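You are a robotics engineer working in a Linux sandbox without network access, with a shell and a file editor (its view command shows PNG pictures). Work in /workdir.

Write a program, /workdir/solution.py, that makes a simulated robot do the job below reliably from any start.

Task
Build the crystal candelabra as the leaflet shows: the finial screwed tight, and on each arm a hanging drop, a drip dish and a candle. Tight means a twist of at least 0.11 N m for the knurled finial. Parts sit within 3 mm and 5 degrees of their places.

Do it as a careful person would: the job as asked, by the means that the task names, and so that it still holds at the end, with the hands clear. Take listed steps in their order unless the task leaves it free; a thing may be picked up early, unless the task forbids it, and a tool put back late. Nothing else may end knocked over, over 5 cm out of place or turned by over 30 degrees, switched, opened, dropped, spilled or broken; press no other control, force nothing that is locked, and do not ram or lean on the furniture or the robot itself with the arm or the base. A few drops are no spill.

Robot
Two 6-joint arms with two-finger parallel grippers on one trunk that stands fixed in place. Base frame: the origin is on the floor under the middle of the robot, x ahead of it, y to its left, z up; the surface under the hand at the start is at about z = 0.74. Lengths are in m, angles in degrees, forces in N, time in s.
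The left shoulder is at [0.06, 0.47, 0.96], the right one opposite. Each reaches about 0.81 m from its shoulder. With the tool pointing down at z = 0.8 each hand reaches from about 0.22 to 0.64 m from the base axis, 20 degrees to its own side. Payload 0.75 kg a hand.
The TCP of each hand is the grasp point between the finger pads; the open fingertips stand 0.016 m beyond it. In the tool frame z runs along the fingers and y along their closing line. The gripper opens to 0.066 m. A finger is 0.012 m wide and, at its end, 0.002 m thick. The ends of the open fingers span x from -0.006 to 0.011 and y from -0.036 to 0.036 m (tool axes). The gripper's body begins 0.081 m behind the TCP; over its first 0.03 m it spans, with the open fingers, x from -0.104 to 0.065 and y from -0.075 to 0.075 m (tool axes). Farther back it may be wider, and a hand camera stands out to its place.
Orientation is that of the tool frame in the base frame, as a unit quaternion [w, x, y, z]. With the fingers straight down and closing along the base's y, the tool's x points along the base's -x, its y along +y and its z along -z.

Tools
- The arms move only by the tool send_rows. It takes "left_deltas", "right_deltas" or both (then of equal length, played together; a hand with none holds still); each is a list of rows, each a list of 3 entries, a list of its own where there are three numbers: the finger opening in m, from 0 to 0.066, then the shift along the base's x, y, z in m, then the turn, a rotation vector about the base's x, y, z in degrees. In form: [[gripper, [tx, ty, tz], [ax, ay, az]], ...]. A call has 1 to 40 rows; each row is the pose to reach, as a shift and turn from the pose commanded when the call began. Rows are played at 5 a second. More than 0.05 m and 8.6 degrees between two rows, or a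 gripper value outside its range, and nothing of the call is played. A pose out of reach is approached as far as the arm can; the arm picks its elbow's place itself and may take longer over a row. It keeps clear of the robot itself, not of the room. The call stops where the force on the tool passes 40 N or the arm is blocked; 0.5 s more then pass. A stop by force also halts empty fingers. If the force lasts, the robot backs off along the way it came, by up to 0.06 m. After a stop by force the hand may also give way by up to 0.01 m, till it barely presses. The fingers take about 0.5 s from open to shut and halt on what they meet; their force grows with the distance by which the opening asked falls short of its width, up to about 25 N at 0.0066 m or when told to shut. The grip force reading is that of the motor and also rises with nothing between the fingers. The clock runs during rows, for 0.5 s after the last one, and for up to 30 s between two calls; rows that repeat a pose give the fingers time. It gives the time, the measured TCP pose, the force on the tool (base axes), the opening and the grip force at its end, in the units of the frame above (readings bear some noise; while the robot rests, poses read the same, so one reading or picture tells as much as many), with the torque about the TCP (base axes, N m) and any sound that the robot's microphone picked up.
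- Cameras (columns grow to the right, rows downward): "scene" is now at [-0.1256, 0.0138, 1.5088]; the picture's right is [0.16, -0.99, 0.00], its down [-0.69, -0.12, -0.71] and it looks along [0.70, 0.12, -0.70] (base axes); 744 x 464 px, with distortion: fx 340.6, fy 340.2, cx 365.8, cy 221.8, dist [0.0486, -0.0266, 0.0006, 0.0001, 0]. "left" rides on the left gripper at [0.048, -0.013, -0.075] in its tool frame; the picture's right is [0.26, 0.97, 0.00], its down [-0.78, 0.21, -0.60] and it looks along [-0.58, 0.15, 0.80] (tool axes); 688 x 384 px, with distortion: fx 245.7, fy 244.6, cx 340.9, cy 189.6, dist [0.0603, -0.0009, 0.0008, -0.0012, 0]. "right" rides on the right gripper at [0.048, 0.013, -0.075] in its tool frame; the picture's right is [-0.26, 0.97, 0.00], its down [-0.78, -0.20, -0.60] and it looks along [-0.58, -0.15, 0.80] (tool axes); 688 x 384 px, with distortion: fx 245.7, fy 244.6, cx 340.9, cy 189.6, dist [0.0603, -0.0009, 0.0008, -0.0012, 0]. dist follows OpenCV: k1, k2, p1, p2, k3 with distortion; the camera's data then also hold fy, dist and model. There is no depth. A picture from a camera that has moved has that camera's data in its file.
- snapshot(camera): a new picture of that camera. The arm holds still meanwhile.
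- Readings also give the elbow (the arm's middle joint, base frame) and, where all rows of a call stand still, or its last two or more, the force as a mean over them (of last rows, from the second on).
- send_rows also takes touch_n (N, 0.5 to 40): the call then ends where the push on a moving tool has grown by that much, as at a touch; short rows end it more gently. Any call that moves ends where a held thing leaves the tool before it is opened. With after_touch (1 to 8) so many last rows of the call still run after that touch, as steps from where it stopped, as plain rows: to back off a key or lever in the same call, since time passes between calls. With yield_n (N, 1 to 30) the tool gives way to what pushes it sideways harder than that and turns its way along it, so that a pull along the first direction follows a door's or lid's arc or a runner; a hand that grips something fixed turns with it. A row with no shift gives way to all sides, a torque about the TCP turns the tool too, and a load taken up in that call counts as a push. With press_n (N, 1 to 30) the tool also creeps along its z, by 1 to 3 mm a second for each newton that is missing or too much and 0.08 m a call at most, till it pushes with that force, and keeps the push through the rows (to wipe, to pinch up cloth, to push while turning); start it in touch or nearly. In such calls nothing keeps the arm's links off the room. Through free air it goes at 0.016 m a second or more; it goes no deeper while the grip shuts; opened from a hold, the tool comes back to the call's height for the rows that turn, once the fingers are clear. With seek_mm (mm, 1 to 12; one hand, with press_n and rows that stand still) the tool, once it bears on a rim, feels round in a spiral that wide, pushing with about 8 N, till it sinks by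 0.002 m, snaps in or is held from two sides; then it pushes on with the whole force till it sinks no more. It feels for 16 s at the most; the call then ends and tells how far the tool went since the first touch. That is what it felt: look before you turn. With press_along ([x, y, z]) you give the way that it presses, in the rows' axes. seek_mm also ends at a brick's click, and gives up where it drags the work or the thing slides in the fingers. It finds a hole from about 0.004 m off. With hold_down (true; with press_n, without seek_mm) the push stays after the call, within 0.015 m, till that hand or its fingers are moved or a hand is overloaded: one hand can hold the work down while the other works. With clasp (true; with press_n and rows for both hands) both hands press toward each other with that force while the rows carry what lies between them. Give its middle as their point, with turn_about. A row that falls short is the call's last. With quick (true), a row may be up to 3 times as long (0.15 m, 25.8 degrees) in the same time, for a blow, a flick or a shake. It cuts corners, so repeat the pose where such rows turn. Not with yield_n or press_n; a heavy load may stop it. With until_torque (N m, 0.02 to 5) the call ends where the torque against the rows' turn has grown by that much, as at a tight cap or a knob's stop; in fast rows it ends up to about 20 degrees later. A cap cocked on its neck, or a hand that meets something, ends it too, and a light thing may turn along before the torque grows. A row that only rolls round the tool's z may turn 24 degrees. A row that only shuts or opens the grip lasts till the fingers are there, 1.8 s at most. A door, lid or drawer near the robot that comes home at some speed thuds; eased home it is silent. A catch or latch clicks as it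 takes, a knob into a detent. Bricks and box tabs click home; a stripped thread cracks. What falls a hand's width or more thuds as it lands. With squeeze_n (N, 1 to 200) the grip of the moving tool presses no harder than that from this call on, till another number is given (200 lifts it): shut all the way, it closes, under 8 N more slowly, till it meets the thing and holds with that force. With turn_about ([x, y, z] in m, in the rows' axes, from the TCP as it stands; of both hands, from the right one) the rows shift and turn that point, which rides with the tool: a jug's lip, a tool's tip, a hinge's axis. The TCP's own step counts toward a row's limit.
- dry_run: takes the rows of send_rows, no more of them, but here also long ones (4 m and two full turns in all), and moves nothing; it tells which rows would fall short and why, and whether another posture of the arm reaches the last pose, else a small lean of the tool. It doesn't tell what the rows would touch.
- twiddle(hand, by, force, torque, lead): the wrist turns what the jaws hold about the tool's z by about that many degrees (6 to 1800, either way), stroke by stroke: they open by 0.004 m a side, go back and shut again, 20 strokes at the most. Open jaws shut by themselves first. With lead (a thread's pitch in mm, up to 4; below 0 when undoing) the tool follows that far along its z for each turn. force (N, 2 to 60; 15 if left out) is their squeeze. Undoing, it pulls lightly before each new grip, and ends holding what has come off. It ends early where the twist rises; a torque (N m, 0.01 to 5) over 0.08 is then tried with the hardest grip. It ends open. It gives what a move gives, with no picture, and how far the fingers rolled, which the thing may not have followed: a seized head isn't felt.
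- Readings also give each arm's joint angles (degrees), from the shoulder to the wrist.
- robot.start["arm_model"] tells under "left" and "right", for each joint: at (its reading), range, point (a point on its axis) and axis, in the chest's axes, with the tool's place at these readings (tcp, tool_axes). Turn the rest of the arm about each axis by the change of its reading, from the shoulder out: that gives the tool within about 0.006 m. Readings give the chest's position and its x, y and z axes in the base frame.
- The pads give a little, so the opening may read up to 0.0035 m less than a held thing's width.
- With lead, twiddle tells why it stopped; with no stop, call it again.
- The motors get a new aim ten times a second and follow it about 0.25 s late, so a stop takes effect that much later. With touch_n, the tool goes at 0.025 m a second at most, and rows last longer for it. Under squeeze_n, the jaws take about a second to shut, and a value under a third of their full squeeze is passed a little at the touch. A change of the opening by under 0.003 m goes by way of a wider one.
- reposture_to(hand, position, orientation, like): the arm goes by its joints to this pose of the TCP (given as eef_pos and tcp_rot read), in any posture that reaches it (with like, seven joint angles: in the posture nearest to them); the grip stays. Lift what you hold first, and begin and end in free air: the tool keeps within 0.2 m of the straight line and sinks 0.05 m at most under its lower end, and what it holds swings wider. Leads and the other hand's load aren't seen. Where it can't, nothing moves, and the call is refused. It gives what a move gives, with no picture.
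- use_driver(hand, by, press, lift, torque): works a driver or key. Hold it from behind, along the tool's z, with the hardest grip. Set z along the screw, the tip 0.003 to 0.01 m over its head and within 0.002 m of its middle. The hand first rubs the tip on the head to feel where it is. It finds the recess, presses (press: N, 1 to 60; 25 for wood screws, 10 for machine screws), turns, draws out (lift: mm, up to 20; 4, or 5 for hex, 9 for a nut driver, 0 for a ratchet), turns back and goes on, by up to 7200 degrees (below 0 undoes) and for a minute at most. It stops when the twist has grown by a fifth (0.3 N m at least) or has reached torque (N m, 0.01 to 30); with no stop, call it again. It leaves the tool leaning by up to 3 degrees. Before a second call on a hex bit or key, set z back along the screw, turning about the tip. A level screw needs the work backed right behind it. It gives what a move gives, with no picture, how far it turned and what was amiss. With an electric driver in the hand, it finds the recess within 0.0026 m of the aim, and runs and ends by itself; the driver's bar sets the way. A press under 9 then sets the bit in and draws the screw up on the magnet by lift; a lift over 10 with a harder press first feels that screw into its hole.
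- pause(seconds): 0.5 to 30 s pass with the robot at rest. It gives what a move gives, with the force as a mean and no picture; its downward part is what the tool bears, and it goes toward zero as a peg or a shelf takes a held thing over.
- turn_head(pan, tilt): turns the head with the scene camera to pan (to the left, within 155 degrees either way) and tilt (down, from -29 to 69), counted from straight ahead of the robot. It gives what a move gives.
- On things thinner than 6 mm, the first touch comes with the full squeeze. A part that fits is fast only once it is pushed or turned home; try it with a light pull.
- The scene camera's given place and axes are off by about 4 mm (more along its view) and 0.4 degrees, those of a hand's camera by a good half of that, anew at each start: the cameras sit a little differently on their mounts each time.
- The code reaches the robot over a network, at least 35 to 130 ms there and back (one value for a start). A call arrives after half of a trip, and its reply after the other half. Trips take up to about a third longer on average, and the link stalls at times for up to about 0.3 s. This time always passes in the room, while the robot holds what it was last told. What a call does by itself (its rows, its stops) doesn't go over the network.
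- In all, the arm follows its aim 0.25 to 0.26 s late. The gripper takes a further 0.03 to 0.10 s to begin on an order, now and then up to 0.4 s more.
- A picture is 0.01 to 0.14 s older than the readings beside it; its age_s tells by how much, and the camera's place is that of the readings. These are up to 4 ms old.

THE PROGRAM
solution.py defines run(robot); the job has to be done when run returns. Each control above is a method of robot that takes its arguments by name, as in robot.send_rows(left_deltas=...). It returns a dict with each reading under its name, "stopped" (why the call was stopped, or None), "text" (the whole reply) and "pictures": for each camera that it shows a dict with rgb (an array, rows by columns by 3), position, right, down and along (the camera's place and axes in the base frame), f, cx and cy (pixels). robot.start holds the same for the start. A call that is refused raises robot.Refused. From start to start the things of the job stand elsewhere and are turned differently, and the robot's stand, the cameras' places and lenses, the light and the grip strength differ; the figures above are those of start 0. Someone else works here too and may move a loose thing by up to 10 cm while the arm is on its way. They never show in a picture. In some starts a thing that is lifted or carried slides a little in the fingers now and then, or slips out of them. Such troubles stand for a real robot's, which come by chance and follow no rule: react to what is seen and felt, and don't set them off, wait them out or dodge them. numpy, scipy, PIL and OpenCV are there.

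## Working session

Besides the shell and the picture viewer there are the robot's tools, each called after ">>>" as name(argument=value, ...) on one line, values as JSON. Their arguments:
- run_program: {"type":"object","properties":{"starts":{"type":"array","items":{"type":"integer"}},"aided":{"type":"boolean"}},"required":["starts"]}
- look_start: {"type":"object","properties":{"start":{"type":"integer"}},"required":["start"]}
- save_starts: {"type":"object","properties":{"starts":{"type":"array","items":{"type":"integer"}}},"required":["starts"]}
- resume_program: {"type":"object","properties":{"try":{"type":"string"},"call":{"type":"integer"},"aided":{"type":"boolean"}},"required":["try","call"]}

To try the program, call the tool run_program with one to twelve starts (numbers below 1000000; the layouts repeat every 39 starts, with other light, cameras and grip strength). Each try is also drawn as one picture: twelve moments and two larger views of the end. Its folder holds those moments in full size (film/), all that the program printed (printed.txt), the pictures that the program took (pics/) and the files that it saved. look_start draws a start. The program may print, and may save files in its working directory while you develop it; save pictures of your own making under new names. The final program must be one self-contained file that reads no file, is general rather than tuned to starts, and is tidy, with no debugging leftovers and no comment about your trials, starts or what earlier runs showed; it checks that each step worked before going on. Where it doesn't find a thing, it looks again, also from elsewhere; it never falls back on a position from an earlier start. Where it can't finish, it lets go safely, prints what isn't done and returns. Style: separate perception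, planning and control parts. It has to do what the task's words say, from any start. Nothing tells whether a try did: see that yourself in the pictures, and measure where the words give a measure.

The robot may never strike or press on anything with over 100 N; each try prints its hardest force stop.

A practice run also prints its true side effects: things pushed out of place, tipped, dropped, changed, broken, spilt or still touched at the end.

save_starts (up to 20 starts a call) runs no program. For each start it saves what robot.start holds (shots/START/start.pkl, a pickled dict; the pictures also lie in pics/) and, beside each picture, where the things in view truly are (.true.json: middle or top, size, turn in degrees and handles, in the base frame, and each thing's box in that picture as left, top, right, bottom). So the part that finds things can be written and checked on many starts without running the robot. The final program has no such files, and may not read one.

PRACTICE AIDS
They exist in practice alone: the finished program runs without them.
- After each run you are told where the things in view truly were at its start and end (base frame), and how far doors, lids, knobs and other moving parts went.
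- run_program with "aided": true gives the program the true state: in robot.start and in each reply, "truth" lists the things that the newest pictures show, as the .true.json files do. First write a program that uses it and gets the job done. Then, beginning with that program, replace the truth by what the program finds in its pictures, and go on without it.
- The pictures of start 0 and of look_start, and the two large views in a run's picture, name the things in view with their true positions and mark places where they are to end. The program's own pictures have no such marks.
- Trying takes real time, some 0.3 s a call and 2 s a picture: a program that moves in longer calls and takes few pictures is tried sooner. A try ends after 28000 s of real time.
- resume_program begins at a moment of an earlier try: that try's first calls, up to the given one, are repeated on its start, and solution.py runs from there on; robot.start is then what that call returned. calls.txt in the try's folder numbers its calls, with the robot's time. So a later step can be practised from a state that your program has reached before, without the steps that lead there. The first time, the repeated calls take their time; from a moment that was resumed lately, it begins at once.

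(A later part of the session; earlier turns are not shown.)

```bash
cd /workdir; cat src/00_head.py src/10_geometry.py src/20_models.py
```

```text
"""Builds the crystal candelabra with two arms, three cameras and 3-D models of the parts.

The file has four parts: shared geometry, perception, planning and control, and ends with the job itself.
Lengths are in metres and angles in degrees, except in the part drawings, which are in millimetres.
"""
import itertools
from dataclasses import dataclass, field
from functools import cached_property

import cv2
import numpy as np
from scipy import ndimage
from scipy.linalg import block_diag
from scipy.sparse.csgraph import dijkstra
from scipy.spatial.transform import Rotation

cv2.setNumThreads(1)


# ======================================================================================================================
# Geometry
# ======================================================================================================================

MM = 0.001
X, Y, Z = np.eye(3)


def unit(v):
    v = np.asarray(v, float)
    return v / np.maximum(np.linalg.norm(v, axis=-1, keepdims=True), 1e-12)


def length(v):
    return float(np.linalg.norm(v))


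def rotation(vector):
    """The matrix of a rotation vector in radians."""
    return cv2.Rodrigues(np.asarray(vector, float))[0]


def rotation_vector(matrix):
    return Rotation.from_matrix(matrix).as_rotvec()


def about(axis, degrees):
    return rotation(np.asarray(axis) * np.radians(degrees))


def pose(position=(0, 0, 0), turn=np.eye(3)):
    """A 4 x 4 frame, or an array of them."""
    frame = np.zeros(np.broadcast_shapes(np.shape(position)[:-1], np.shape(turn)[:-2]) + (4, 4))
    frame[..., :3, :3], frame[..., :3, 3], frame[..., 3, 3] = turn, position, 1
    return frame


def inverse(frame):
    back = np.swapaxes(frame[..., :3, :3], -1, -2)
    return pose(-(back @ frame[..., :3, 3:])[..., 0], back)


def apply(frame, points):
    """Points carried by a frame; an array of frames gives one set of points for each."""
    shift = frame[:3, 3] if frame.ndim == 2 else frame[..., None, :3, 3]
    return np.asarray(points) @ np.swapaxes(frame[..., :3, :3], -1, -2) + shift


def shifted(frame, shift):
    return pose(frame[..., :3, 3] + shift, frame[..., :3, :3])


def nudged(frame, step):
    """The frame moved by step[:3] and turned about its own origin by step[3:] (radians), both in the parent's axes."""
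    return pose(frame[:3, 3] + step[:3], rotation(step[3:]) @ frame[:3, :3])


def difference(frame, reference):
    """The step that nudges the reference onto the frame."""
    return np.r_[frame[:3, 3] - reference[:3, 3], rotation_vector(frame[:3, :3] @ reference[:3, :3].T)]


def turned_about(frame, turn, point):
    return pose(point + turn @ (frame[:3, 3] - point), turn @ frame[:3, :3])


def angle_between(a, b):
    return float(np.degrees(np.arccos(np.clip(unit(a) @ unit(b), -1, 1))))


def aligning(a, b):
    """The smallest rotation that takes direction a to direction b."""
    axis = np.cross(a, b)
    if length(axis) < 1e-9:
        axis = np.cross(a, X if abs(unit(a)[0]) < 0.9 else Y)
    return about(unit(axis), angle_between(a, b))


def heading(v):
    return float(np.degrees(np.arctan2(v[1], v[0])))


def wrapped(degrees, period=360):
    return (degrees + period / 2) % period - period / 2


def skew(v):
    return np.array([[0, -v[2], v[1]], [v[2], 0, -v[0]], [-v[1], v[0], 0]])


class Mesh:
    """Triangles with outward normals and their edges, from pieces of (vertices in mm, faces, material)."""

    def __init__(self, *pieces):
        starts = np.cumsum([0] + [len(piece[0]) for piece in pieces])
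        self.vertices = np.vstack([piece[0] for piece in pieces]) * MM
        self.faces = np.vstack([piece[1] + start for piece, start in zip(pieces, starts)])
        self.material = np.concatenate([np.full(len(piece[1]), piece[2]) for piece in pieces])
        corners = self.vertices[self.faces]
        self.normals = unit(np.cross(corners[:, 1] - corners[:, 0], corners[:, 2] - corners[:, 0]))
        self.offsets = (self.normals * corners[:, 0]).sum(1)
        sides = np.sort(self.faces[:, [0, 1, 1, 2, 2, 0]].reshape(-1, 2), axis=1)
        order = np.lexsort(sides.T)
        shared = np.flatnonzero((sides[order[1:]] == sides[order[:-1]]).all(1))
        self.edges = sides[order[shared]]
        self.beside = np.c_[order[shared], order[shared + 1]] // 3
        self.sharp = (self.normals[self.beside[:, 0]] * self.normals[self.beside[:, 1]]).sum(1) < 0.5
        self.middle = (self.vertices.min(0) + self.vertices.max(0)) / 2
        self.radius = np.linalg.norm(self.vertices - self.middle, axis=1).max()


def skin(rings, material):
    """A surface over closed rings of points; the rings run anticlockwise about the way from one to the next."""
    rings = np.asarray(rings, float)
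    count, size = rings.shape[:2]
    index = np.arange(count * size).reshape(count, size)
    a, b = index[:-1], np.roll(index[:-1], -1, axis=1)
    c, d = np.roll(index[1:], -1, axis=1), index[1:]
    faces = np.r_[np.stack([a, b, c], -1).reshape(-1, 3), np.stack([a, c, d], -1).reshape(-1, 3)]
    return rings.reshape(-1, 3), faces, material


def lathe(profile, material, at=(0, 0, 0), sides=24):
    """A body turned about z; the profile of (radius, z) goes up the outside."""
    turns = np.linspace(0, 2 * np.pi, sides, endpoint=False)
    grow = 2 / (1 + np.cos(np.pi / sides))
    rings = [np.c_[grow * max(r, 0.01) * np.cos(turns), grow * max(r, 0.01) * np.sin(turns), np.full(sides, z)]
             for r, z in profile]
    return skin(np.array(rings) + at, material)


def slab(profile, material, at=(0, 0, 0), turn=0):
    """Like a lathe with a rectangular section; the profile holds (half length, half width, z)."""
    rings = [[(a, b, z), (-a, b, z), (-a, -b, z), (a, -b, z)] for a, b, z in np.maximum(profile, [0.01, 0.01, -1e3])]
    return skin((np.array(rings) + at) @ about(Z, turn).T, material)


def box(xs, ys, zs, material):
    a, b = (xs[1] - xs[0]) / 2, (ys[1] - ys[0]) / 2
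    return slab([(0, 0, zs[0]), (a, b, zs[0]), (a, b, zs[1]), (0, 0, zs[1])], material, (np.mean(xs), np.mean(ys), 0))


def tube(path, radius, material, sides=10):
    """A round tube along a path of (x, z) points."""
    middle = np.insert(np.asarray(path, float), 1, 0, axis=1)
    across = np.cross(Y, unit(np.gradient(middle, axis=0)))
    turns = np.linspace(0, 2 * np.pi, sides, endpoint=False)[:, None]
    radius = radius * 2 / (1 + np.cos(np.pi / sides))
    return skin([p + radius * (np.cos(turns) * n + np.sin(turns) * Y) for p, n in zip(middle, across)], material)


# ======================================================================================================================
# Models of the parts
# ======================================================================================================================

TABLE = 0.74
BOARD_TOP, BOARD_HALF = TABLE + 0.014, np.array([0.12, 0.16])
FOOT = 0.08  # the radius of the stand's marble foot
BRASS, PINK, BLUE, OAK, CREAM, MARBLE, GLASS, SHADE = range(8)
PAD = np.array([0.0035, 0, 0.008])  # where a gripped spot lies in the tool frame
WIDE_OPEN = 0.066


@dataclass
class Grasp:
    frame: np.ndarray  # the tool in the part's frame
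    width: float
    cost: float = 0.0
    axis: np.ndarray = None  # the way in which the gripped stretch runs, in the part's frame

    @property
    def opening(self):
        return min(self.width + 0.018, WIDE_OPEN)


def grasps_at(spot, width, leans, cost=0.0, axis=Z, turns=(0,), pad=PAD):
    """Grasps across a stretch of a part; a lean of 0 comes down its axis and a turn of 0 closes along y."""
    found = []
    for lean, turn, roll in itertools.product(leans, turns, (0, 180)):
        tool = aligning(Z, axis) @ about(Z, turn) @ about(Y, 180 - lean) @ about(Z, roll)
        found.append(Grasp(pose(np.array(spot) * MM - tool @ pad, tool), width * MM, cost, unit(axis)))
    return found


@dataclass(eq=False)
class Kind:
    name: str
    mesh: Mesh
    round: bool = True
    count: int = 1
    lying: float = 90  # the tilt of a round part that has fallen over
    holds: list = field(default_factory=list)

    @property
    def material(self):
        return self.mesh.material[0]

    @cached_property
    def grasps(self):
        """The holds in which only the pads touch the part."""
        def gap(grasp, opening, back):
            spheres = hand_spheres(opening)
            return (self.distance(apply(grasp.frame, spheres[:, :3] - back * Z)) - spheres[:, 3]).min()
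        return [grasp for grasp in self.holds if gap(grasp, grasp.width, 0) > -0.0025
                and min(gap(grasp, grasp.opening, back) for back in (0, 0.012, 0.025, 0.04)) > 0.002]

    @cached_property
    def costs(self):
        return np.array([grasp.cost for grasp in self.grasps])

    @cached_property
    def partners(self):
        """For each two grasps, whether they are likely to leave each other room in a hand-over."""
        frames = np.array([grasp.frame for grasp in self.grasps])
        ways, pads = frames[:, :3, 2], apply(frames, PAD[None])[:, 0]
        if self.round:
            leans = np.arccos(np.clip(ways[:, 2], -1, 1))
            facing = np.cos(leans[:, None] + leans)
        else:
            facing = ways @ ways.T
        apart = np.linalg.norm(pads[:, None] - pads, axis=-1)
        return facing < np.where(apart > 0.018, 0.1, -0.45)

    @cached_property
    def core(self):
        """Points just inside the part, where it has its main colour."""
        points, materials, normals = self.surface
        points = (points - 0.0015 * normals)[materials == self.material]
        points = points[np.unique(np.floor(points / 0.008), axis=0, return_index=True)[1]]
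        return points[::1 + len(points) // 90]

    @cached_property
    def resting_turns(self):
        """Ways in which the part may lie about."""
        if not self.round:
            return Rotation.random(2500, random_state=0).as_matrix()
        tilts = turns_about(0, np.array([0, 15, 30, 180] if self.lying == 180 else [0, self.lying, 180]))
        headings = turns_about(2, np.arange(0, 360, 20))
        return (headings[:, None, None] @ tilts[:, None] @ headings[::3]).reshape(-1, 3, 3)

    @property
    def wobble(self):
        """How much a search may turn the part about the room's axes, in radians."""
        return [0.15] * 3 if not self.round or self.lying == 180 else [0, 0, 0.25]

    @cached_property
    def surface(self):
        """Points strewn densely over the surface, with the material and the normal at each."""
        corners = self.mesh.vertices[self.mesh.faces]
        area = np.linalg.norm(np.cross(corners[:, 1] - corners[:, 0], corners[:, 2] - corners[:, 0]), axis=1) / 2
        random = np.random.default_rng(0)
        faces = random.choice(len(area), int(2.5 * area.sum() / self.cell ** 2), p=area / area.sum())
        points = np.einsum("nk,nki->ni", random.dirichlet(np.ones(3), len(faces)), corners[faces])
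        return points, self.mesh.material[faces], self.mesh.normals[faces]

    @property
    def cell(self):
        return 0.0015 if self.mesh.radius < 0.1 else 0.003

    @cached_property
    def shell(self):
        """A few surface points that stand for the part where it moves."""
        points = self.surface[0]
        return points[np.unique(np.floor(points / 0.011), axis=0, return_index=True)[1]]

    @cached_property
    def distances(self):
        points = self.surface[0]
        corner = points.min(0) - 0.012
        cells = tuple(np.rint((points - corner) / self.cell).astype(int).T)
        nearest = np.full(np.rint((points.max(0) + 0.012 - corner) / self.cell).astype(int) + 1, -1, np.int32)
        nearest[cells] = np.arange(len(points))
        hits = nearest[tuple(ndimage.distance_transform_edt(nearest < 0, return_distances=False, return_indices=True))]
        centres = np.moveaxis(np.indices(nearest.shape, np.float32), 0, -1) * self.cell + corner.astype(np.float32)
        gap = np.linalg.norm(centres - points.astype(np.float32)[hits], axis=-1)
        return corner, np.where(ndimage.binary_fill_holes(nearest >= 0) & (nearest < 0), -gap, gap)

    def distance(self, points):
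        """The distance from the part to points in its frame; an underestimate far away."""
        corner, grid = self.distances
        place = (points - corner) / self.cell
        inside = np.clip(place, 0, np.array(grid.shape) - 1)
        near = grid[tuple(np.moveaxis(np.rint(inside).astype(int), -1, 0))]
        beyond = np.linalg.norm(place - inside, axis=-1) * self.cell
        return np.where(beyond > 0, np.hypot(near, beyond), near)


def fork():
    outline = [(81, -10), (138.2, -10), (138.2, -2.7), (121.7, -2.7), (121.7, 2.7), (138.2, 2.7), (138.2, 10), (81, 10)]
    vertices, faces, _ = skin([[(x, y, z) for x, y in outline] for z in (17.4, 20.3)], BRASS)
    lid = np.array([(0, 1, 2), (0, 2, 3), (0, 3, 4), (0, 4, 7), (4, 5, 6), (4, 6, 7)])
    return vertices, np.r_[faces, lid[:, ::-1], lid + 8], BRASS


def board(*blocks):
    return Mesh(box((-120, 120), (-160, 160), (0, 14), BLUE),
                *[box((x - half, x + half), (y - half, y + half), (13, top), OAK) for x, y, half, top in blocks])


LEANS = range(0, 181, 15)
SIDEWAYS = range(30, 151, 15)
ALL_ROUND = range(0, 360, 30)

STAND = Kind("stand", Mesh(
    lathe([(0, 0), (80, 0), (80, 22.7), (74.9, 26.2), (0, 26.2)], MARBLE, sides=48),
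    lathe([(33.4, 25), (33.4, 29.9), (10.9, 47.3), (8.9, 54.9), (15.6, 67), (9, 79.8), (12.2, 85.7), (33.7, 90.8),
           (39.8, 97.1), (39.8, 119), (0, 119)], BRASS, sides=36),
    lathe([(3.7, 118), (3.7, 235), (0, 235)], BRASS, sides=12),
    *[slab([(7.1, 4, 118.5), (7.1, 4, 119.05), (0, 0, 119.05)], SHADE, (26, 0, 0), turn) for turn in (0, 120, 240)]),
    round=False, holds=grasps_at((0, 0, 55), 27, range(55, 81, 5), turns=range(0, 360, 15), pad=PAD - 0.004 * Z)
    + grasps_at((0, 0, 67), 31, range(55, 81, 5), turns=range(0, 360, 15), pad=PAD - 0.004 * Z))
COLUMN = Kind("column", Mesh(
    lathe([(4.6, 0), (12.8, 0), (13.8, 5.1), (9, 14.8), (9.2, 31.5), (16.5, 57.6), (16.5, 71.1), (9.4, 92), (11.9, 105),
           (4.6, 105), (4.6, 0)], PINK)),
    holds=grasps_at((0, 0, 64), 33, LEANS) + grasps_at((0, 0, 23), 18, range(60, 121, 15), 1.0))
FINIAL = Kind("finial", Mesh(
    lathe([(0, 0), (13.2, 0), (13.2, 15.8), (7.8, 19.8), (0, 19.8)], BRASS),
    lathe([(7.8, 19.8), (14, 30), (11, 39), (0, 50)], GLASS, sides=12)),
    holds=grasps_at((0, 0, 9.5), 26.4, [0], pad=0.007 * Z) + grasps_at((0, 0, 9.5), 26.4, LEANS[1:])
    + grasps_at((0, 0, 30), 27, SIDEWAYS, 2.0))
ARM = Kind("arm", Mesh(
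    box((-7.1, 7.1), (-3.3, 3.3), (-19, 0), BRASS),
    box((-6.7, 6.7), (-5.8, 5.8), (0, 19), BRASS),
    tube([(0, 18), (0.3, 34.2), (5.5, 42.1), (18.6, 44.1), (29.7, 41), (35.5, 33.2), (40.7, -1.9), (45.5, -8.8),
          (53.3, -12.5), (68, -12.4), (76.1, -7.5), (80, 0.1), (80.2, 24.6)], 4.8, BRASS),
    lathe([(0, 23.6), (6, 23.6), (19, 32.8), (19, 35.5), (14.5, 35.5), (13.5, 61.4), (11.2, 61.4), (11.2, 39.3),
           (0, 39.3)], BRASS, (80.2, 0, 0)),
    fork()), round=False, count=3,
    holds=grasps_at((80.2, 0, 50), 28, range(0, 136, 15), 0.5, turns=ALL_ROUND)
    + grasps_at((37, 0, 24), 9.6, range(0, 136, 15), 1.0, axis=(-0.15, 0, 1), turns=ALL_ROUND)
    + grasps_at((0, 0, 12), 11.6, range(0, 136, 15), 1.0, turns=(0, 90, 180, 270)))
DROP = Kind("drop", Mesh(
    lathe([(0, 65.1), (2.1, 65.1), (7.4, 66.9), (7.4, 78), (5.6, 80), (0, 80)], BRASS, sides=16),
    lathe([(1.4, 47), (1.4, 66)], BRASS, sides=10),
    lathe([(0, 0), (9, 14), (9, 30), (3, 48), (0, 48)], GLASS, sides=12)), count=3,
    holds=grasps_at((0, 0, 73), 14.8, range(0, 136, 15), pad=PAD + 0.002 * Z) + grasps_at((0, 0, 24), 18, range(60, 181, 15), 1.0))
DISH = Kind("dish", Mesh(
    lathe([(14.8, 0), (19, 0), (26.8, 5.1), (27.5, 14), (25.5, 14), (24.4, 7.8), (14.8, 2.8), (14.8, 0)], PINK, sides=32)),
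    count=3, lying=180, holds=grasps_at((0, 0, 10), 54.5, LEANS))
CANDLE = Kind("candle", Mesh(lathe([(0, 0), (10.8, 0), (9.2, 112.9), (3, 121.9), (0, 121.9)], CREAM)), count=3,
              holds=grasps_at((0, 0, 95), 19, range(0, 121, 15), 0.3) + grasps_at((0, 0, 60), 20, SIDEWAYS)
              + grasps_at((0, 0, 25), 21, range(60, 181, 15), 0.5))
ARM_BOARD = Kind("arm board", board(*[(-30, y, 13.9, 48.7) for y in (-100, 0, 100)]), round=False)
CANDLE_BOARD = Kind("candle board", board(*[(x, -110, 15.9, 48.7) for x in (-80, 0, 80)],
                                          *[(x, 100, 17.2, 34.7) for x in (-80, 0, 80)]), round=False)

PARTS = (COLUMN, FINIAL, ARM, DROP, DISH, CANDLE)
HOLDERS = {ARM: [pose((-0.03, y, 0.0487), about(Y, 3)) for y in (-0.1, 0, 0.1)],
           DROP: [pose((x, -0.11, 0.014)) for x in (-0.08, 0, 0.08)],
           CANDLE: [pose((x, 0.1, 0.014)) for x in (-0.08, 0, 0.08)]}

# Where the parts belong: column, finial and arms in the stand's frame, the others in their arm's.
SOCKETS = [pose(turn=about(Z, turn)) @ pose((0.026, 0, 0.119)) for turn in (0, 120, 240)]
SEATS = {COLUMN: pose((0, 0, 0.119)), FINIAL: pose((0, 0, 0.224)), DROP: pose((0.125, 0, -0.045)),
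         DISH: pose((0.0802, 0, 0.0355)), CANDLE: pose((0.0802, 0, 0.0393))}
# The way to the seat, as offsets from it: where the part waits, and where it is about to meet its counterpart.
WAYS_IN = {COLUMN: [(0, 0, 0.131), (0, 0, 0.119)], FINIAL: [(0, 0, 0.028), (0, 0, 0.015)],
           ARM: [(0, 0, 0.036), (0, 0, 0.022)], DROP: [(0.031, 0, 0.009), (0.019, 0, 0.009), (0, 0, 0.009)],
           DISH: [(0, 0, 0.043), (0, 0, 0.029)], CANDLE: [(0, 0, 0.039), (0, 0, 0.025)]}
THREAD, PITCH = 0.0076, 0.00125  # how far the finial goes down its thread, in all and per turn
TIPS = {kind: np.zeros(3) for kind in PARTS} | {ARM: -0.019 * Z, DROP: 0.058 * Z}  # what meets the counterpart first


# ======================================================================================================================
# Model of the robot
# ======================================================================================================================

SIDES = ("left", "right")
JOINT_LOW = np.array([-120, -100, 17, -170, 22, -170])
JOINT_HIGH = np.array([120, 66, 160, 170, 115, 170])
UPPER_ARM, FOREARM, HAND = np.array([0.06, 0, 0.3]), 0.3, 0.2
STRETCHED = 17  # the elbow reads about 11 degrees when the arm is straight
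FINGER_TIP = 0.0143


def shoulder(side):
    return np.array([0.06, 0.47 if side == "left" else -0.47, 0.96])


def handedness(side):
    return -1 if side == "left" else 1


def turns_about(axis, degrees):
    """Rotation matrices about axis 0, 1 or 2 for an array of angles."""
    c, s = np.cos(np.radians(degrees)), np.sin(np.radians(degrees))
    i, j = (axis + 1) % 3, (axis + 2) % 3
    matrix = np.zeros(np.shape(degrees) + (3, 3))
    matrix[..., axis, axis] = 1
    matrix[..., i, i], matrix[..., i, j], matrix[..., j, i], matrix[..., j, j] = c, -s, s, c
    return matrix


def linkage(side, joints):
    """The tool frames and the elbows for an array of six joint angles each."""
    q = np.moveaxis(np.asarray(joints, float), -1, 0)
    sign = handedness(side)
    upper = turns_about(2, sign * q[0]) @ turns_about(1, q[1])
    lower = upper @ turns_about(1, q[2] - 90)
    tool = lower @ turns_about(0, sign * q[3]) @ turns_about(1, q[4]) @ turns_about(0, sign * q[5]) @ turns_about(1, 90)
    elbow = shoulder(side) + upper @ UPPER_ARM
    return pose(elbow + FOREARM * lower[..., 0] + HAND * tool[..., 2], tool), elbow


def forward(side, joints):
    return linkage(side, joints)[0]


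def joints_for(side, tools):
    """The joint angles for an array of tool frames, and by how many degrees they keep within their limits."""
    wrist = tools[..., :3, 3] - HAND * tools[..., :3, 2] - shoulder(side)
    upper, crook = length(UPPER_ARM), np.degrees(np.arctan2(UPPER_ARM[0], UPPER_ARM[2]))
    reach = np.linalg.norm(wrist, axis=-1)
    arc = lambda cosine: np.degrees(np.arccos(np.clip(cosine, -1, 1)))
    swing = np.degrees(np.arctan2(wrist[..., 1], wrist[..., 0]))
    lift = arc(wrist[..., 2] / reach) - arc((upper ** 2 + reach ** 2 - FOREARM ** 2) / (2 * upper * reach)) - crook
    bend = 180 + crook - arc((upper ** 2 + FOREARM ** 2 - reach ** 2) / (2 * upper * FOREARM))
    rest = np.swapaxes(turns_about(2, swing) @ turns_about(1, lift + bend - 90), -1, -2) @ tools[..., :3, :3]
    twist = np.degrees(np.arctan2(rest[..., 1, 2], -rest[..., 2, 2]))
    roll = np.degrees(np.arctan2(rest[..., 0, 1], -rest[..., 0, 0]))
    sign = handedness(side)
    joints = np.stack([sign * swing, lift, bend, sign * twist, arc(rest[..., 0, 2]), sign * roll], -1)
    return joints, joint_room(joints)


def joint_room(joints):
    return np.minimum(joints - JOINT_LOW, JOINT_HIGH - joints).min(-1)


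def finger_section(z):
    """The least and greatest x and y of a finger at the tool's z; y counts outward from the jaw's opening."""
    back = np.minimum((FINGER_TIP - z) / 0.07, 1)
    return tuple(MM * (tip + back * (root - tip)) for tip, root in ((-1, -25), (9, 23), (0, 6.5), (2, 31)))


def finger_spheres():
    spheres = []
    for z in np.array([13.5, 9, 3, -4, -12, -21, -32, -45, -60]) * MM:
        x0, x1, y0, y1 = finger_section(z)
        radius = (y1 - y0) / 2
        spheres += [(x, y0 + radius, z, radius + 0.02 * (FINGER_TIP - z)) for x in np.linspace(x0 + radius, x1 - radius, 3)]
    return np.array(spheres)


FINGER = finger_spheres()
HOUSING = MM * np.array([(x, y, -94, 25) for x in (-11, 11) for y in (-56, -28, 0, 28, 56)]
                        + [(48, -10, -86, 20), (48, 10, -86, 20), (-48, 0, -122, 25), (-87, 0, -117, 37),
                           (0, 0, -135, 36), (0, 0, -168, 36), (0, 0, -200, 38)])


def hand_spheres(opening):
    """Spheres (x, y, z, radius) that cover the gripper, in the tool frame; the fingers' come first."""
    finger = FINGER + [0, opening / 2, 0, 0]
    return np.r_[finger, finger * [1, -1, 1, 1], HOUSING]
```

```bash
cd /workdir; cat src/50_planning.py
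```

```text
# ======================================================================================================================
# Planning
# ======================================================================================================================

SPINS = pose(turn=turns_about(2, np.arange(0, 360, 15)))
STANDOFF = 0.06  # how far behind a grasp the hand waits and looks
LIFT = 0.05
HANDOVER_COST = 2.5


def backed(tools, distance):
    return shifted(tools, -distance * tools[..., :3, 2])


def shortfall(value, wanted):
    """Nothing where the value is as wanted, and up to 1 as it falls to zero."""
    return np.clip(1 - value / wanted, 0, 1)


@dataclass
class Choice:
    cost: float
    limb: Limb
    grasp: Grasp
    tool: np.ndarray  # where the tool is when it grips or lets go
    seat: object = None


@dataclass(eq=False)
class Seat:
    """A place for a part on the stand or on an arm."""
    kind: Kind
    base: Body
    local: np.ndarray
    part: Body = None
    penalty: float = 0.0

    @property
    def frame(self):
        return self.base.frame @ self.local


class Room:
    """Free space: over the table, off the robot's mounts, and not far outside the area between robot and work."""
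    CORNER, STEP, SHAPE = np.array([-0.3, -1.0]), 0.01, (130, 200)

    def __init__(self):
        self.area, self.inside, self.floor = np.zeros(self.SHAPE, np.uint8), None, TABLE

    def cover(self, points):
        points = np.r_[points, [shoulder(side) for side in SIDES]]
        cells = np.rint((points[:, :2] - self.CORNER) / self.STEP).astype(np.int32)
        cv2.fillConvexPoly(self.area, cv2.convexHull(cells[:, ::-1].copy()), 1)
        self.inside = self.STEP * (ndimage.distance_transform_edt(self.area) - ndimage.distance_transform_edt(1 - self.area))

    def distance(self, points):
        x, y, z = points.T
        cells = np.clip(np.rint((points[:, :2] - self.CORNER) / self.STEP).astype(int), 0, np.array(self.SHAPE) - 1)
        zone = self.inside[cells[:, 0], cells[:, 1]] + np.minimum(0.04 + 0.5 * (z - TABLE), 0.12)
        platform = np.maximum(x - 0.18, z - 0.85)
        mounts = np.maximum(np.hypot(x - 0.06, np.abs(y) - 0.47) - 0.11, z - 1.0)
        return np.min([z - self.floor, zone, platform, mounts], axis=0)


class Planner:
    """Chooses grasps and collision-free ways in the world as it is believed to be."""

    def __init__(self, world, room):
        self.world, self.room, self.failures = world, room, []

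    def held_by(self, limb):
        return next((body for body in self.world.bodies if body.parent is limb), None)

    def solids(self, limb=None, skip=()):
        return [(body.kind, body.frame) for body in self.world.bodies if body not in skip and body.root is not limb]

    @staticmethod
    def gaps(centres, radii, solids, room=None):
        """For each set of spheres, the least gap to the solids and the room; wide gaps are not told exactly."""
        points, radii = centres.reshape(-1, 3), np.broadcast_to(radii, centres.shape[:-1]).ravel()
        gaps = np.full(len(points), 0.03) if room is None else room.distance(points) - radii
        low, high, squares = points.min(0), points.max(0), (points ** 2).sum(1)
        for kind, frame in solids:
            middle, reach = apply(frame, kind.mesh.middle), kind.mesh.radius + 0.03 + radii.max()
            if (middle > low - reach).all() and (middle < high + reach).all():
                near = np.flatnonzero(squares - 2 * points @ middle + middle @ middle < reach ** 2)
                gaps[near] = np.minimum(gaps[near], kind.distance(apply(inverse(frame), points[near])) - radii[near])
        return gaps.reshape(centres.shape[:-1]).min(-1)

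    def arm_gaps(self, limb, joints, opening, solids):
        """The arm's least gap to the room, the solids and its own forearm, for an array of postures."""
        centres, radii = limb.spheres(joints, opening)
        own = np.linalg.norm(centres[..., -7:-3, :] - centres[..., -11:-10, :], axis=-1).min(-1) - 0.066
        return np.minimum(self.gaps(centres, radii, solids, self.room), np.where(own > 0, 1, own))

    def travel_gaps(self, limb, joints, opening):
        """The least gap of the arm and its load to everything, the other arm included."""
        solids, held = self.solids(limb), self.held_by(limb)
        gaps = self.arm_gaps(limb, joints, opening, solids)
        centres, radii = limb.spheres(joints, opening)
        if held is not None:
            load = apply(limb.linkage(joints)[0] @ held.local, held.kind.shell)
            gaps = np.minimum(gaps, self.gaps(load, 0.002, solids, self.room))
            centres, radii = np.concatenate([centres, load[:, ::3]], 1), np.r_[radii, np.full(load[:, ::3].shape[1], 0.008)]
        other = self.other(limb)
        return np.minimum(gaps, sphere_gaps(centres, radii, *other.spheres(other.joints, other.opening)))

    def other(self, limb):
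        return next(other for other in self.world.limbs.values() if other is not limb)

    def route(self, limb, goal, opening):
        """Postures that lead to the goal with room to spare, or None."""
        start, random = limb.joints, np.random.default_rng(0)
        shares = np.r_[np.zeros(40), np.ones(40), random.uniform(size=60)][:, None]
        rise, fold = random.uniform(2, 32, len(shares)), random.uniform(-0.5, 1.5, len(shares))
        detours = np.c_[0 * rise, -rise, fold * rise, 0 * rise, (1 - fold) * rise, 0 * rise]
        detours += random.normal(size=detours.shape) * [0.25, 0, 0, 0.4, 0.5, 0.3] * rise[:, None]
        posts = np.clip(start + shares * (goal - start) + detours, JOINT_LOW + 2, JOINT_HIGH - 2)
        tools = limb.linkage(np.array([start, goal]))[0][:, None]
        ways = np.r_[[Z], turns_about(2, np.arange(0, 360, 45)) @ (0.9, 0, 0.45)]
        exits = [exit for far in (0.025, 0.06, 0.12) for exit in (shifted(tools, far * ways), backed(tools, far))]
        exits, room = limb.joints_for(np.concatenate(exits, 1).reshape(-1, 4, 4))
        posts = np.r_[[start, goal], exits[room > 0], posts]
        gaps = self.travel_gaps(limb, posts, opening)
        posts = posts[(gaps > 0.012) | (np.arange(len(posts)) < 2)]
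        ends = limb.spheres(posts[:2], opening)[0][:, [0, -11]]
        lengths = np.linalg.norm((posts[:, None] - posts) * [9, 9, 6, 3, 3, 1.5], axis=-1) * MM + 0.04

        def clear(a, b, margin):
            joints = np.linspace(posts[a], posts[b], 2 + int(lengths[a, b] / 0.012))
            gone = np.linalg.norm(limb.spheres(joints, opening)[0][:, None, [0, -11]] - ends, axis=-1).max(-1)
            wanted = np.minimum((np.minimum(gaps[:2] - 0.002, 0.6 * gaps[:2]) + 0.15 * gone).min(1), margin)
            return (self.travel_gaps(limb, joints, opening) >= wanted).all()

        for margin in (0.025, 0.012):
            graph, known = lengths.copy(), set()
            for _ in range(250):
                before = dijkstra(graph, indices=1, return_predecessors=True)[1]
                if before[0] < 0:
                    break
                path = [0]
                while path[-1] != 1:
                    path.append(before[path[-1]])
                for a, b in zip(path, path[1:]):
                    if (a, b) not in known and not clear(a, b, margin):
                        graph[a, b] = graph[b, a] = 0
                        break
                    known.add((a, b))
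                else:
                    return posts[path[1:]]
        return None

    def rate(self, limb, grasps, frame, kind, stages, solids):
        """The cost of each grasp at each spin of a part at this frame; stages(tools) lists the frames to pass."""
        spins = SPINS if kind.round else SPINS[:1]
        tools = frame @ spins @ np.array([grasp.frame for grasp in grasps])[:, None]
        joints, room = limb.joints_for(np.array(stages(tools)))
        swing = np.abs(joints - joints[0]).max((0, -1))
        room = np.where(swing < 45, room.min(0), -1)
        gaps = np.full(room.shape, -1.0)
        openings = np.array([grasp.opening for grasp in grasps])[:, None]
        for opening in np.unique(openings):
            chosen = np.argwhere((room > 1) & (openings == opening))
            gaps[tuple(chosen.T)] = 1
            for stage in joints:
                if len(chosen):
                    which = tuple(chosen.T)
                    gaps[which] = np.minimum(gaps[which], self.arm_gaps(limb, stage[which], opening, solids))
                    chosen = chosen[gaps[which] > 0.001]
        costs = (np.array([grasp.cost for grasp in grasps])[:, None] + 3 * shortfall(gaps, 0.012) ** 2
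                 + 2 * shortfall(room, 14) ** 2 + swing / 40 + 0.4 * (1 + tools[..., 2, 2]) + 0.6 * np.maximum(tools[..., 2, 0], 0))
        return np.where(gaps > 0.001, costs, np.inf), tools

    def best_spins(self, limb, grasps, costs, tools, seat=None):
        return [Choice(row.min(), limb, grasp, frames[row.argmin()], seat) for grasp, row, frames in zip(grasps, costs, tools)]

    def pickings(self, limb, body):
        """For each grasp of the body's kind, the best way to take the body up with it."""
        def stages(tools):
            return [tools, backed(tools, 0.025), backed(tools, STANDOFF), shifted(tools, LIFT * Z)]
        grasps = body.kind.grasps
        return self.best_spins(limb, grasps, *self.rate(limb, grasps, body.frame, body.kind, stages, self.solids(limb, [body])))

    def placings(self, limb, kind, grasps, seats, solids):
        """For each grasp, the best way to put a part held so onto one of the seats."""
        options = []
        for seat in seats:
            def stages(tools):
                return ([tools, backed(tools, 0.02), backed(tools, 0.05)]
                        + [shifted(tools, seat.frame[:3, :3] @ offset) for offset in WAYS_IN[kind][::2]])
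            costs, tools = self.rate(limb, grasps, seat.frame, kind, stages, solids)
            if kind is FINIAL:  # it is screwed on by the wrist's roll
                costs = np.where(tools[..., 2, 2] < -np.cos(np.radians(10)), costs, np.inf)
            options.append(self.best_spins(limb, grasps, costs + seat.penalty, tools, seat))
        return [min(row, key=lambda choice: choice.cost) for row in zip(*options)]

    def worth(self, kind, seats, solids):
        """For each limb and grasp, the cost still to come once the part is held so, hand-overs included."""
        direct = {limb: np.array([choice.cost for choice in self.placings(limb, kind, kind.grasps, seats, solids)])
                  for limb in self.world.limbs.values()}
        worth = direct
        for _ in range(2):
            worth = {limb: np.minimum(direct[limb], HANDOVER_COST + kind.costs
                                      + np.where(kind.partners, worth[self.other(limb)], np.inf).min(1)) for limb in direct}
        return worth

    def best_picks(self, bodies, seats):
        """Ways to take up one of these loose parts for one of the seats, if any, as (choice, body), the cheapest first."""
        kind, options = bodies[0].kind, []
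        worth = self.worth(kind, seats, self.solids(skip=bodies if len(bodies) == 1 else ())) if seats else {}
        for body, limb in itertools.product(bodies, self.world.limbs.values()):
            for choice, later in zip(self.pickings(limb, body), worth.get(limb, kind.costs)):
                choice.cost += later + self.grudge(choice, body)
                if np.isfinite(choice.cost):
                    options.append((choice, body))
        return sorted(options, key=lambda option: option[0].cost)

    def grudge(self, choice, body):
        """A cost for each earlier failure with much the same tool frame on this kind of part."""
        return sum(1.5 for kind, tool in self.failures if kind is body.kind and length(tool[:3, 3] - choice.tool[:3, 3]) < 0.02
                   and tool[:3, 2] @ choice.tool[:3, 2] > 0.95 and abs(tool[:3, 1] @ choice.tool[:3, 1]) > 0.9)

    def outlook(self, frame):
        """How hard the hardest seats would be to reach with the stand at this frame."""
        stand = Body(STAND, frame)
        solids = [(body.kind, body.frame) for body in self.world.all(ARM_BOARD, CANDLE_BOARD, CANDLE)]
        solids += [(STAND, frame), (COLUMN, frame @ SEATS[COLUMN])]
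        if self.gaps(apply(frame @ np.array(SOCKETS), ARM.shell), 0, solids[:-2]).min() < 0.02:
            return np.inf

        def cost(kind, local):
            return min(choice.cost for limb in self.world.limbs.values()
                       for choice in self.placings(limb, kind, kind.grasps, [Seat(kind, stand, local)], solids))
        total = 3 * cost(FINIAL, SEATS[FINIAL])
        solids += [(ARM, frame @ socket) for socket in SOCKETS]
        return total + sum(cost(kind, socket @ SEATS[kind]) for kind in (DROP, DISH) for socket in SOCKETS)

    def in_the_way(self, stand, goal):
        """The loose parts that the stand would meet on its way to the goal."""
        track = np.linspace(stand.frame[:2, 3], goal[:2, 3], 12)
        return [body for body in self.world.all(*PARTS) if body.parent is None
                and np.linalg.norm(apply(body.frame, body.kind.shell)[:, None, :2] - track, axis=-1)[:, 1:].min() < FOOT + 0.006]

    def stand_goal(self, stand):
        """Where the stand should be for all seats to be within easy reach; None if it will do where it is."""
        here = self.outlook(stand.frame)
        if here < 9:
            return None
        boards = self.world.all(ARM_BOARD, CANDLE_BOARD)
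        front = max(0.245, min(apply(board.frame, board.kind.mesh.vertices)[:, 0].min() for board in boards))
        shifts = np.array(list(itertools.product(np.arange(-0.27, 0.01, 0.015), np.arange(-0.15, 0.151, 0.015), [0])))
        places = stand.frame[:3, 3] + shifts
        tracks = stand.frame[:3, 3] + shifts[:, None] * np.linspace(0.25, 1, 7)[:, None]
        beside = np.min([np.linalg.norm(np.maximum(np.abs(apply(inverse(board.frame), tracks)[..., :2]) - BOARD_HALF, 0),
                                        axis=-1).min(1) for board in boards], axis=0) - FOOT
        reach = np.min([np.linalg.norm((places - shoulder(side))[:, :2], axis=1) for side in SIDES], axis=0)
        effort = 5 * np.linalg.norm(shifts, axis=1) + 3 * shortfall(beside, 0.025) + 20 * np.maximum(0.36 - places[:, 0], 0)
        guess = effort + 80 * np.maximum(reach - 0.535, 0) + 25 * np.maximum(places[:, 0] - 0.36, 0)
        chosen = np.flatnonzero((beside > 0.008) & (places[:, 0] - FOOT > front))
        options = [(here - 2.5, None)]
        for k in chosen[np.argsort(guess[chosen])][:24:3]:
            goal = shifted(stand.frame, shifts[k])
            options.append((self.outlook(goal) + effort[k] + 2 * len(self.in_the_way(stand, goal)), goal))
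        return min(options, key=lambda option: option[0])[1]

    def stand_holds(self, stand, goal):
        """Ways to grip the stand's stem that last all the way to the goal, the cheapest first."""
        shift, options = goal[:3, 3] - stand.frame[:3, 3], []

        def stages(tools):
            return [tools, backed(tools, STANDOFF), shifted(tools, shift / 2), shifted(tools, shift + 0.03 * unit(shift)),
                    backed(shifted(tools, shift), STANDOFF)]
        for limb in self.world.limbs.values():
            costs, tools = self.rate(limb, STAND.grasps, stand.frame, STAND, stages, self.solids(skip=[stand]))
            options += self.best_spins(limb, STAND.grasps, costs, tools)
        for choice in options:
            choice.cost += self.grudge(choice, stand)
        return sorted([choice for choice in options if np.isfinite(choice.cost)], key=lambda choice: choice.cost)

    def resting_places(self, limb, body, shun):
        """Tool frames that set the held body down, turned as it is, on free spots away from the shunned points."""
        points = apply(body.frame, body.kind.shell)
        shifts = np.array(list(itertools.product(*[np.arange(-0.3, 0.31, 0.03)] * 2, [0])))
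        shifts = shifts[(np.linalg.norm((body.middle + shifts)[:, None, :2] - shun[:, :2], axis=-1) > 0.19).all(1)
                        & self.world.on_the_table(points + shifts[:, None]).all(1)]
        floors = self.world.floor(points + shifts[:, None])
        shifts[:, 2] = floors.max(1) + 0.002 - points[:, 2].min()
        shifts = shifts[np.ptp(floors, axis=1) == 0]
        joints, room = limb.joints_for(shifted(limb.frame, shifts))
        shifts, joints = shifts[room > 8], joints[room > 8]
        if not len(shifts):
            return []
        solids = self.solids(limb)
        costs = (np.linalg.norm(shifts, axis=1) + shortfall(self.gaps(points + shifts[:, None] + 0.02 * Z, 0, solids), 0.02)
                 + shortfall(self.arm_gaps(limb, joints, WIDE_OPEN, solids), 0.008))
        return list(shifted(limb.frame, shifts[np.argsort(costs)[:5]]))

    def handover(self, giver, body, worth):
        """The cheapest way to pass the held body on: the taker's choice and the giver's tool frame, or None."""
        taker, kind, held = self.other(giver), body.kind, inverse(body.local)
        spins = SPINS if kind.round else SPINS[:1]
        mine = hand_spheres(giver.opening + 0.01)
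        mine = np.concatenate([np.c_[apply(backed(held, back), mine[:, :3]), mine[:, 3]] for back in (0, 0.03)])
        options = []
        for index in np.argsort(worth)[:min(120, np.isfinite(worth).sum())]:
            grasp = kind.grasps[index]
            tools, yours = spins @ grasp.frame, hand_spheres(grasp.opening)
            gaps = np.min([sphere_gaps(apply(backed(tools, back), yours[:, :3]), yours[:, 3], mine[:, :3], mine[:, 3])
                           for back in (0, 0.03)], axis=0)
            costs = worth[index] + 3 * shortfall(gaps, 0.014) ** 2 + 0.5 * (1 + tools[:, :3, 2] @ held[:3, 2])
            options += [(costs[k], index, tools[k]) for k in np.argsort(costs)[:3] if gaps[k] > 0.003]
        best = None
        for cost, index, tool in sorted(options, key=lambda option: option[0])[:40]:
            if best is not None and cost + 0.5 > best[0].cost:
                break
            extra, frame = self.meeting(giver, body, tool, kind.grasps[index])
            if np.isfinite(extra) and (best is None or cost + extra < best[0].cost):
                best = Choice(cost + extra, taker, kind.grasps[index], frame @ tool), frame @ held
        return best

    def meeting(self, giver, body, tool, grasp):
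        """Where a part is best held out for the other hand, whose tool is given in the part's frame."""
        taker, held = self.other(giver), inverse(body.local)
        across = unit(held[:3, 2] - tool[:3, 2])
        toward = unit(shoulder(taker.side) - shoulder(giver.side))
        turns = (turns_about(2, np.array([-20, 0, 20]))[:, None, None] @ turns_about(0, np.array([-25, 0, 25]))[:, None]
                 @ turns_about(1, np.arange(0, 360, 30)) @ aligning(across, toward)).reshape(-1, 3, 3)
        spots = np.array(list(itertools.product((0.36, 0.45), (-0.2, -0.1, 0, 0.1, 0.2), (0.93, 1.02, 1.12))))
        frames = pose(spots[:, None] - turns @ body.kind.mesh.middle, turns).reshape(-1, 4, 4)
        hands = [(giver, held, giver.opening + 0.016), (taker, tool, grasp.opening)]
        solved = [limb.joints_for(np.array([frames @ local, backed(frames @ local, STANDOFF)])) for limb, local, _ in hands]
        room = np.min([np.where(np.abs(joints[1] - joints[0]).max(1) < 35, room.min(0), -1) for joints, room in solved], axis=0)
        costs = 2 * shortfall(room, 20) ** 2 + 2 * (frames[:, 2, 3] - 0.9)
        costs += np.abs(solved[0][0][0] - giver.joints).max(1) / 400
        chosen = np.argsort(np.where(room > 3, costs, np.inf))[:min(150, (room > 3).sum())]
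        if not len(chosen):
            return np.inf, None
        solids = self.solids(giver)
        gaps = np.min([self.arm_gaps(limb, joints[:, chosen], opening, solids).min(0)
                       for (limb, _, opening), (joints, _) in zip(hands, solved)]
                      + [self.gaps(apply(frames[chosen], body.kind.shell), 0, solids, self.room)], axis=0)
        costs = np.where(gaps > 0.02, costs[chosen], np.inf)
        return costs.min(), frames[chosen[costs.argmin()]]

    def roll_range(self, limb, skip):
        """How far the wrist can roll either way, from its middle, without the hand meeting anything."""
        rolls = np.arange(10, 131, 10)
        joints = np.tile(limb.joints, (2, len(rolls), 1))
        joints[..., 5] = [rolls, -rolls]
        free = (self.arm_gaps(limb, joints, 0.045, self.solids(skip=skip)) > 0.008).all(0)
        return max(10 * np.cumprod(free).sum() - 10, 40)

    def viewpoint(self, limb, point, distance, avoid=()):
        """A free posture from which the hand's camera sees the point well, from a new direction; or None."""
        mount = self.world.cameras[limb.side].local
        leans, turns, rolls = np.meshgrid([10, 25, 40, 55], np.arange(0, 360, 20), np.arange(0, 360, 45))
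        turn = turns_about(2, turns.ravel()) @ turns_about(1, 180 - leans.ravel()) @ turns_about(2, rolls.ravel())
        sight = unit(mount[:3, 2] - 0.35 * mount[:3, 1])  # the picture's upper half is free of the fingers
        tools = pose(point - turn @ (mount[:3, 3] + distance * sight), turn)
        joints, room = limb.joints_for(tools)
        sights = turn @ sight
        costs = shortfall(room, 15) + np.abs((joints - limb.joints) * [1, 1, 1, 0.5, 0.5, 0.3]).max(1) / 100
        costs += 3 * np.maximum(sights[:, 2] + 0.8, 0) + sum(4 * ramp(sights @ other, 0.75, 1) for other in avoid)
        chosen = np.argsort(np.where(room > 3, costs, np.inf))[:min(80, (room > 3).sum())]
        if not len(chosen):
            return None
        eyes = apply(tools[chosen], mount[None, :3, 3])
        lines = point + (eyes - point) * np.linspace(0.3, 0.9, 12)[:, None]
        costs = costs[chosen] + 2 * shortfall(self.gaps(lines, 0, self.solids(limb)), 0.015)
        costs = np.where(self.travel_gaps(limb, joints[chosen], WIDE_OPEN) > 0.025, costs, np.inf)
        return joints[chosen[costs.argmin()]] if np.isfinite(costs.min()) else None


def sphere_gaps(centres, radii, others, other_radii):
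    """For each set of spheres, the least gap to one other set."""
    squares = (centres ** 2).sum(-1)[..., None] + (others ** 2).sum(-1) - 2 * centres @ others.T
    return (np.sqrt(np.maximum(squares, 0)) - radii[:, None] - other_radii).min((-1, -2))
```

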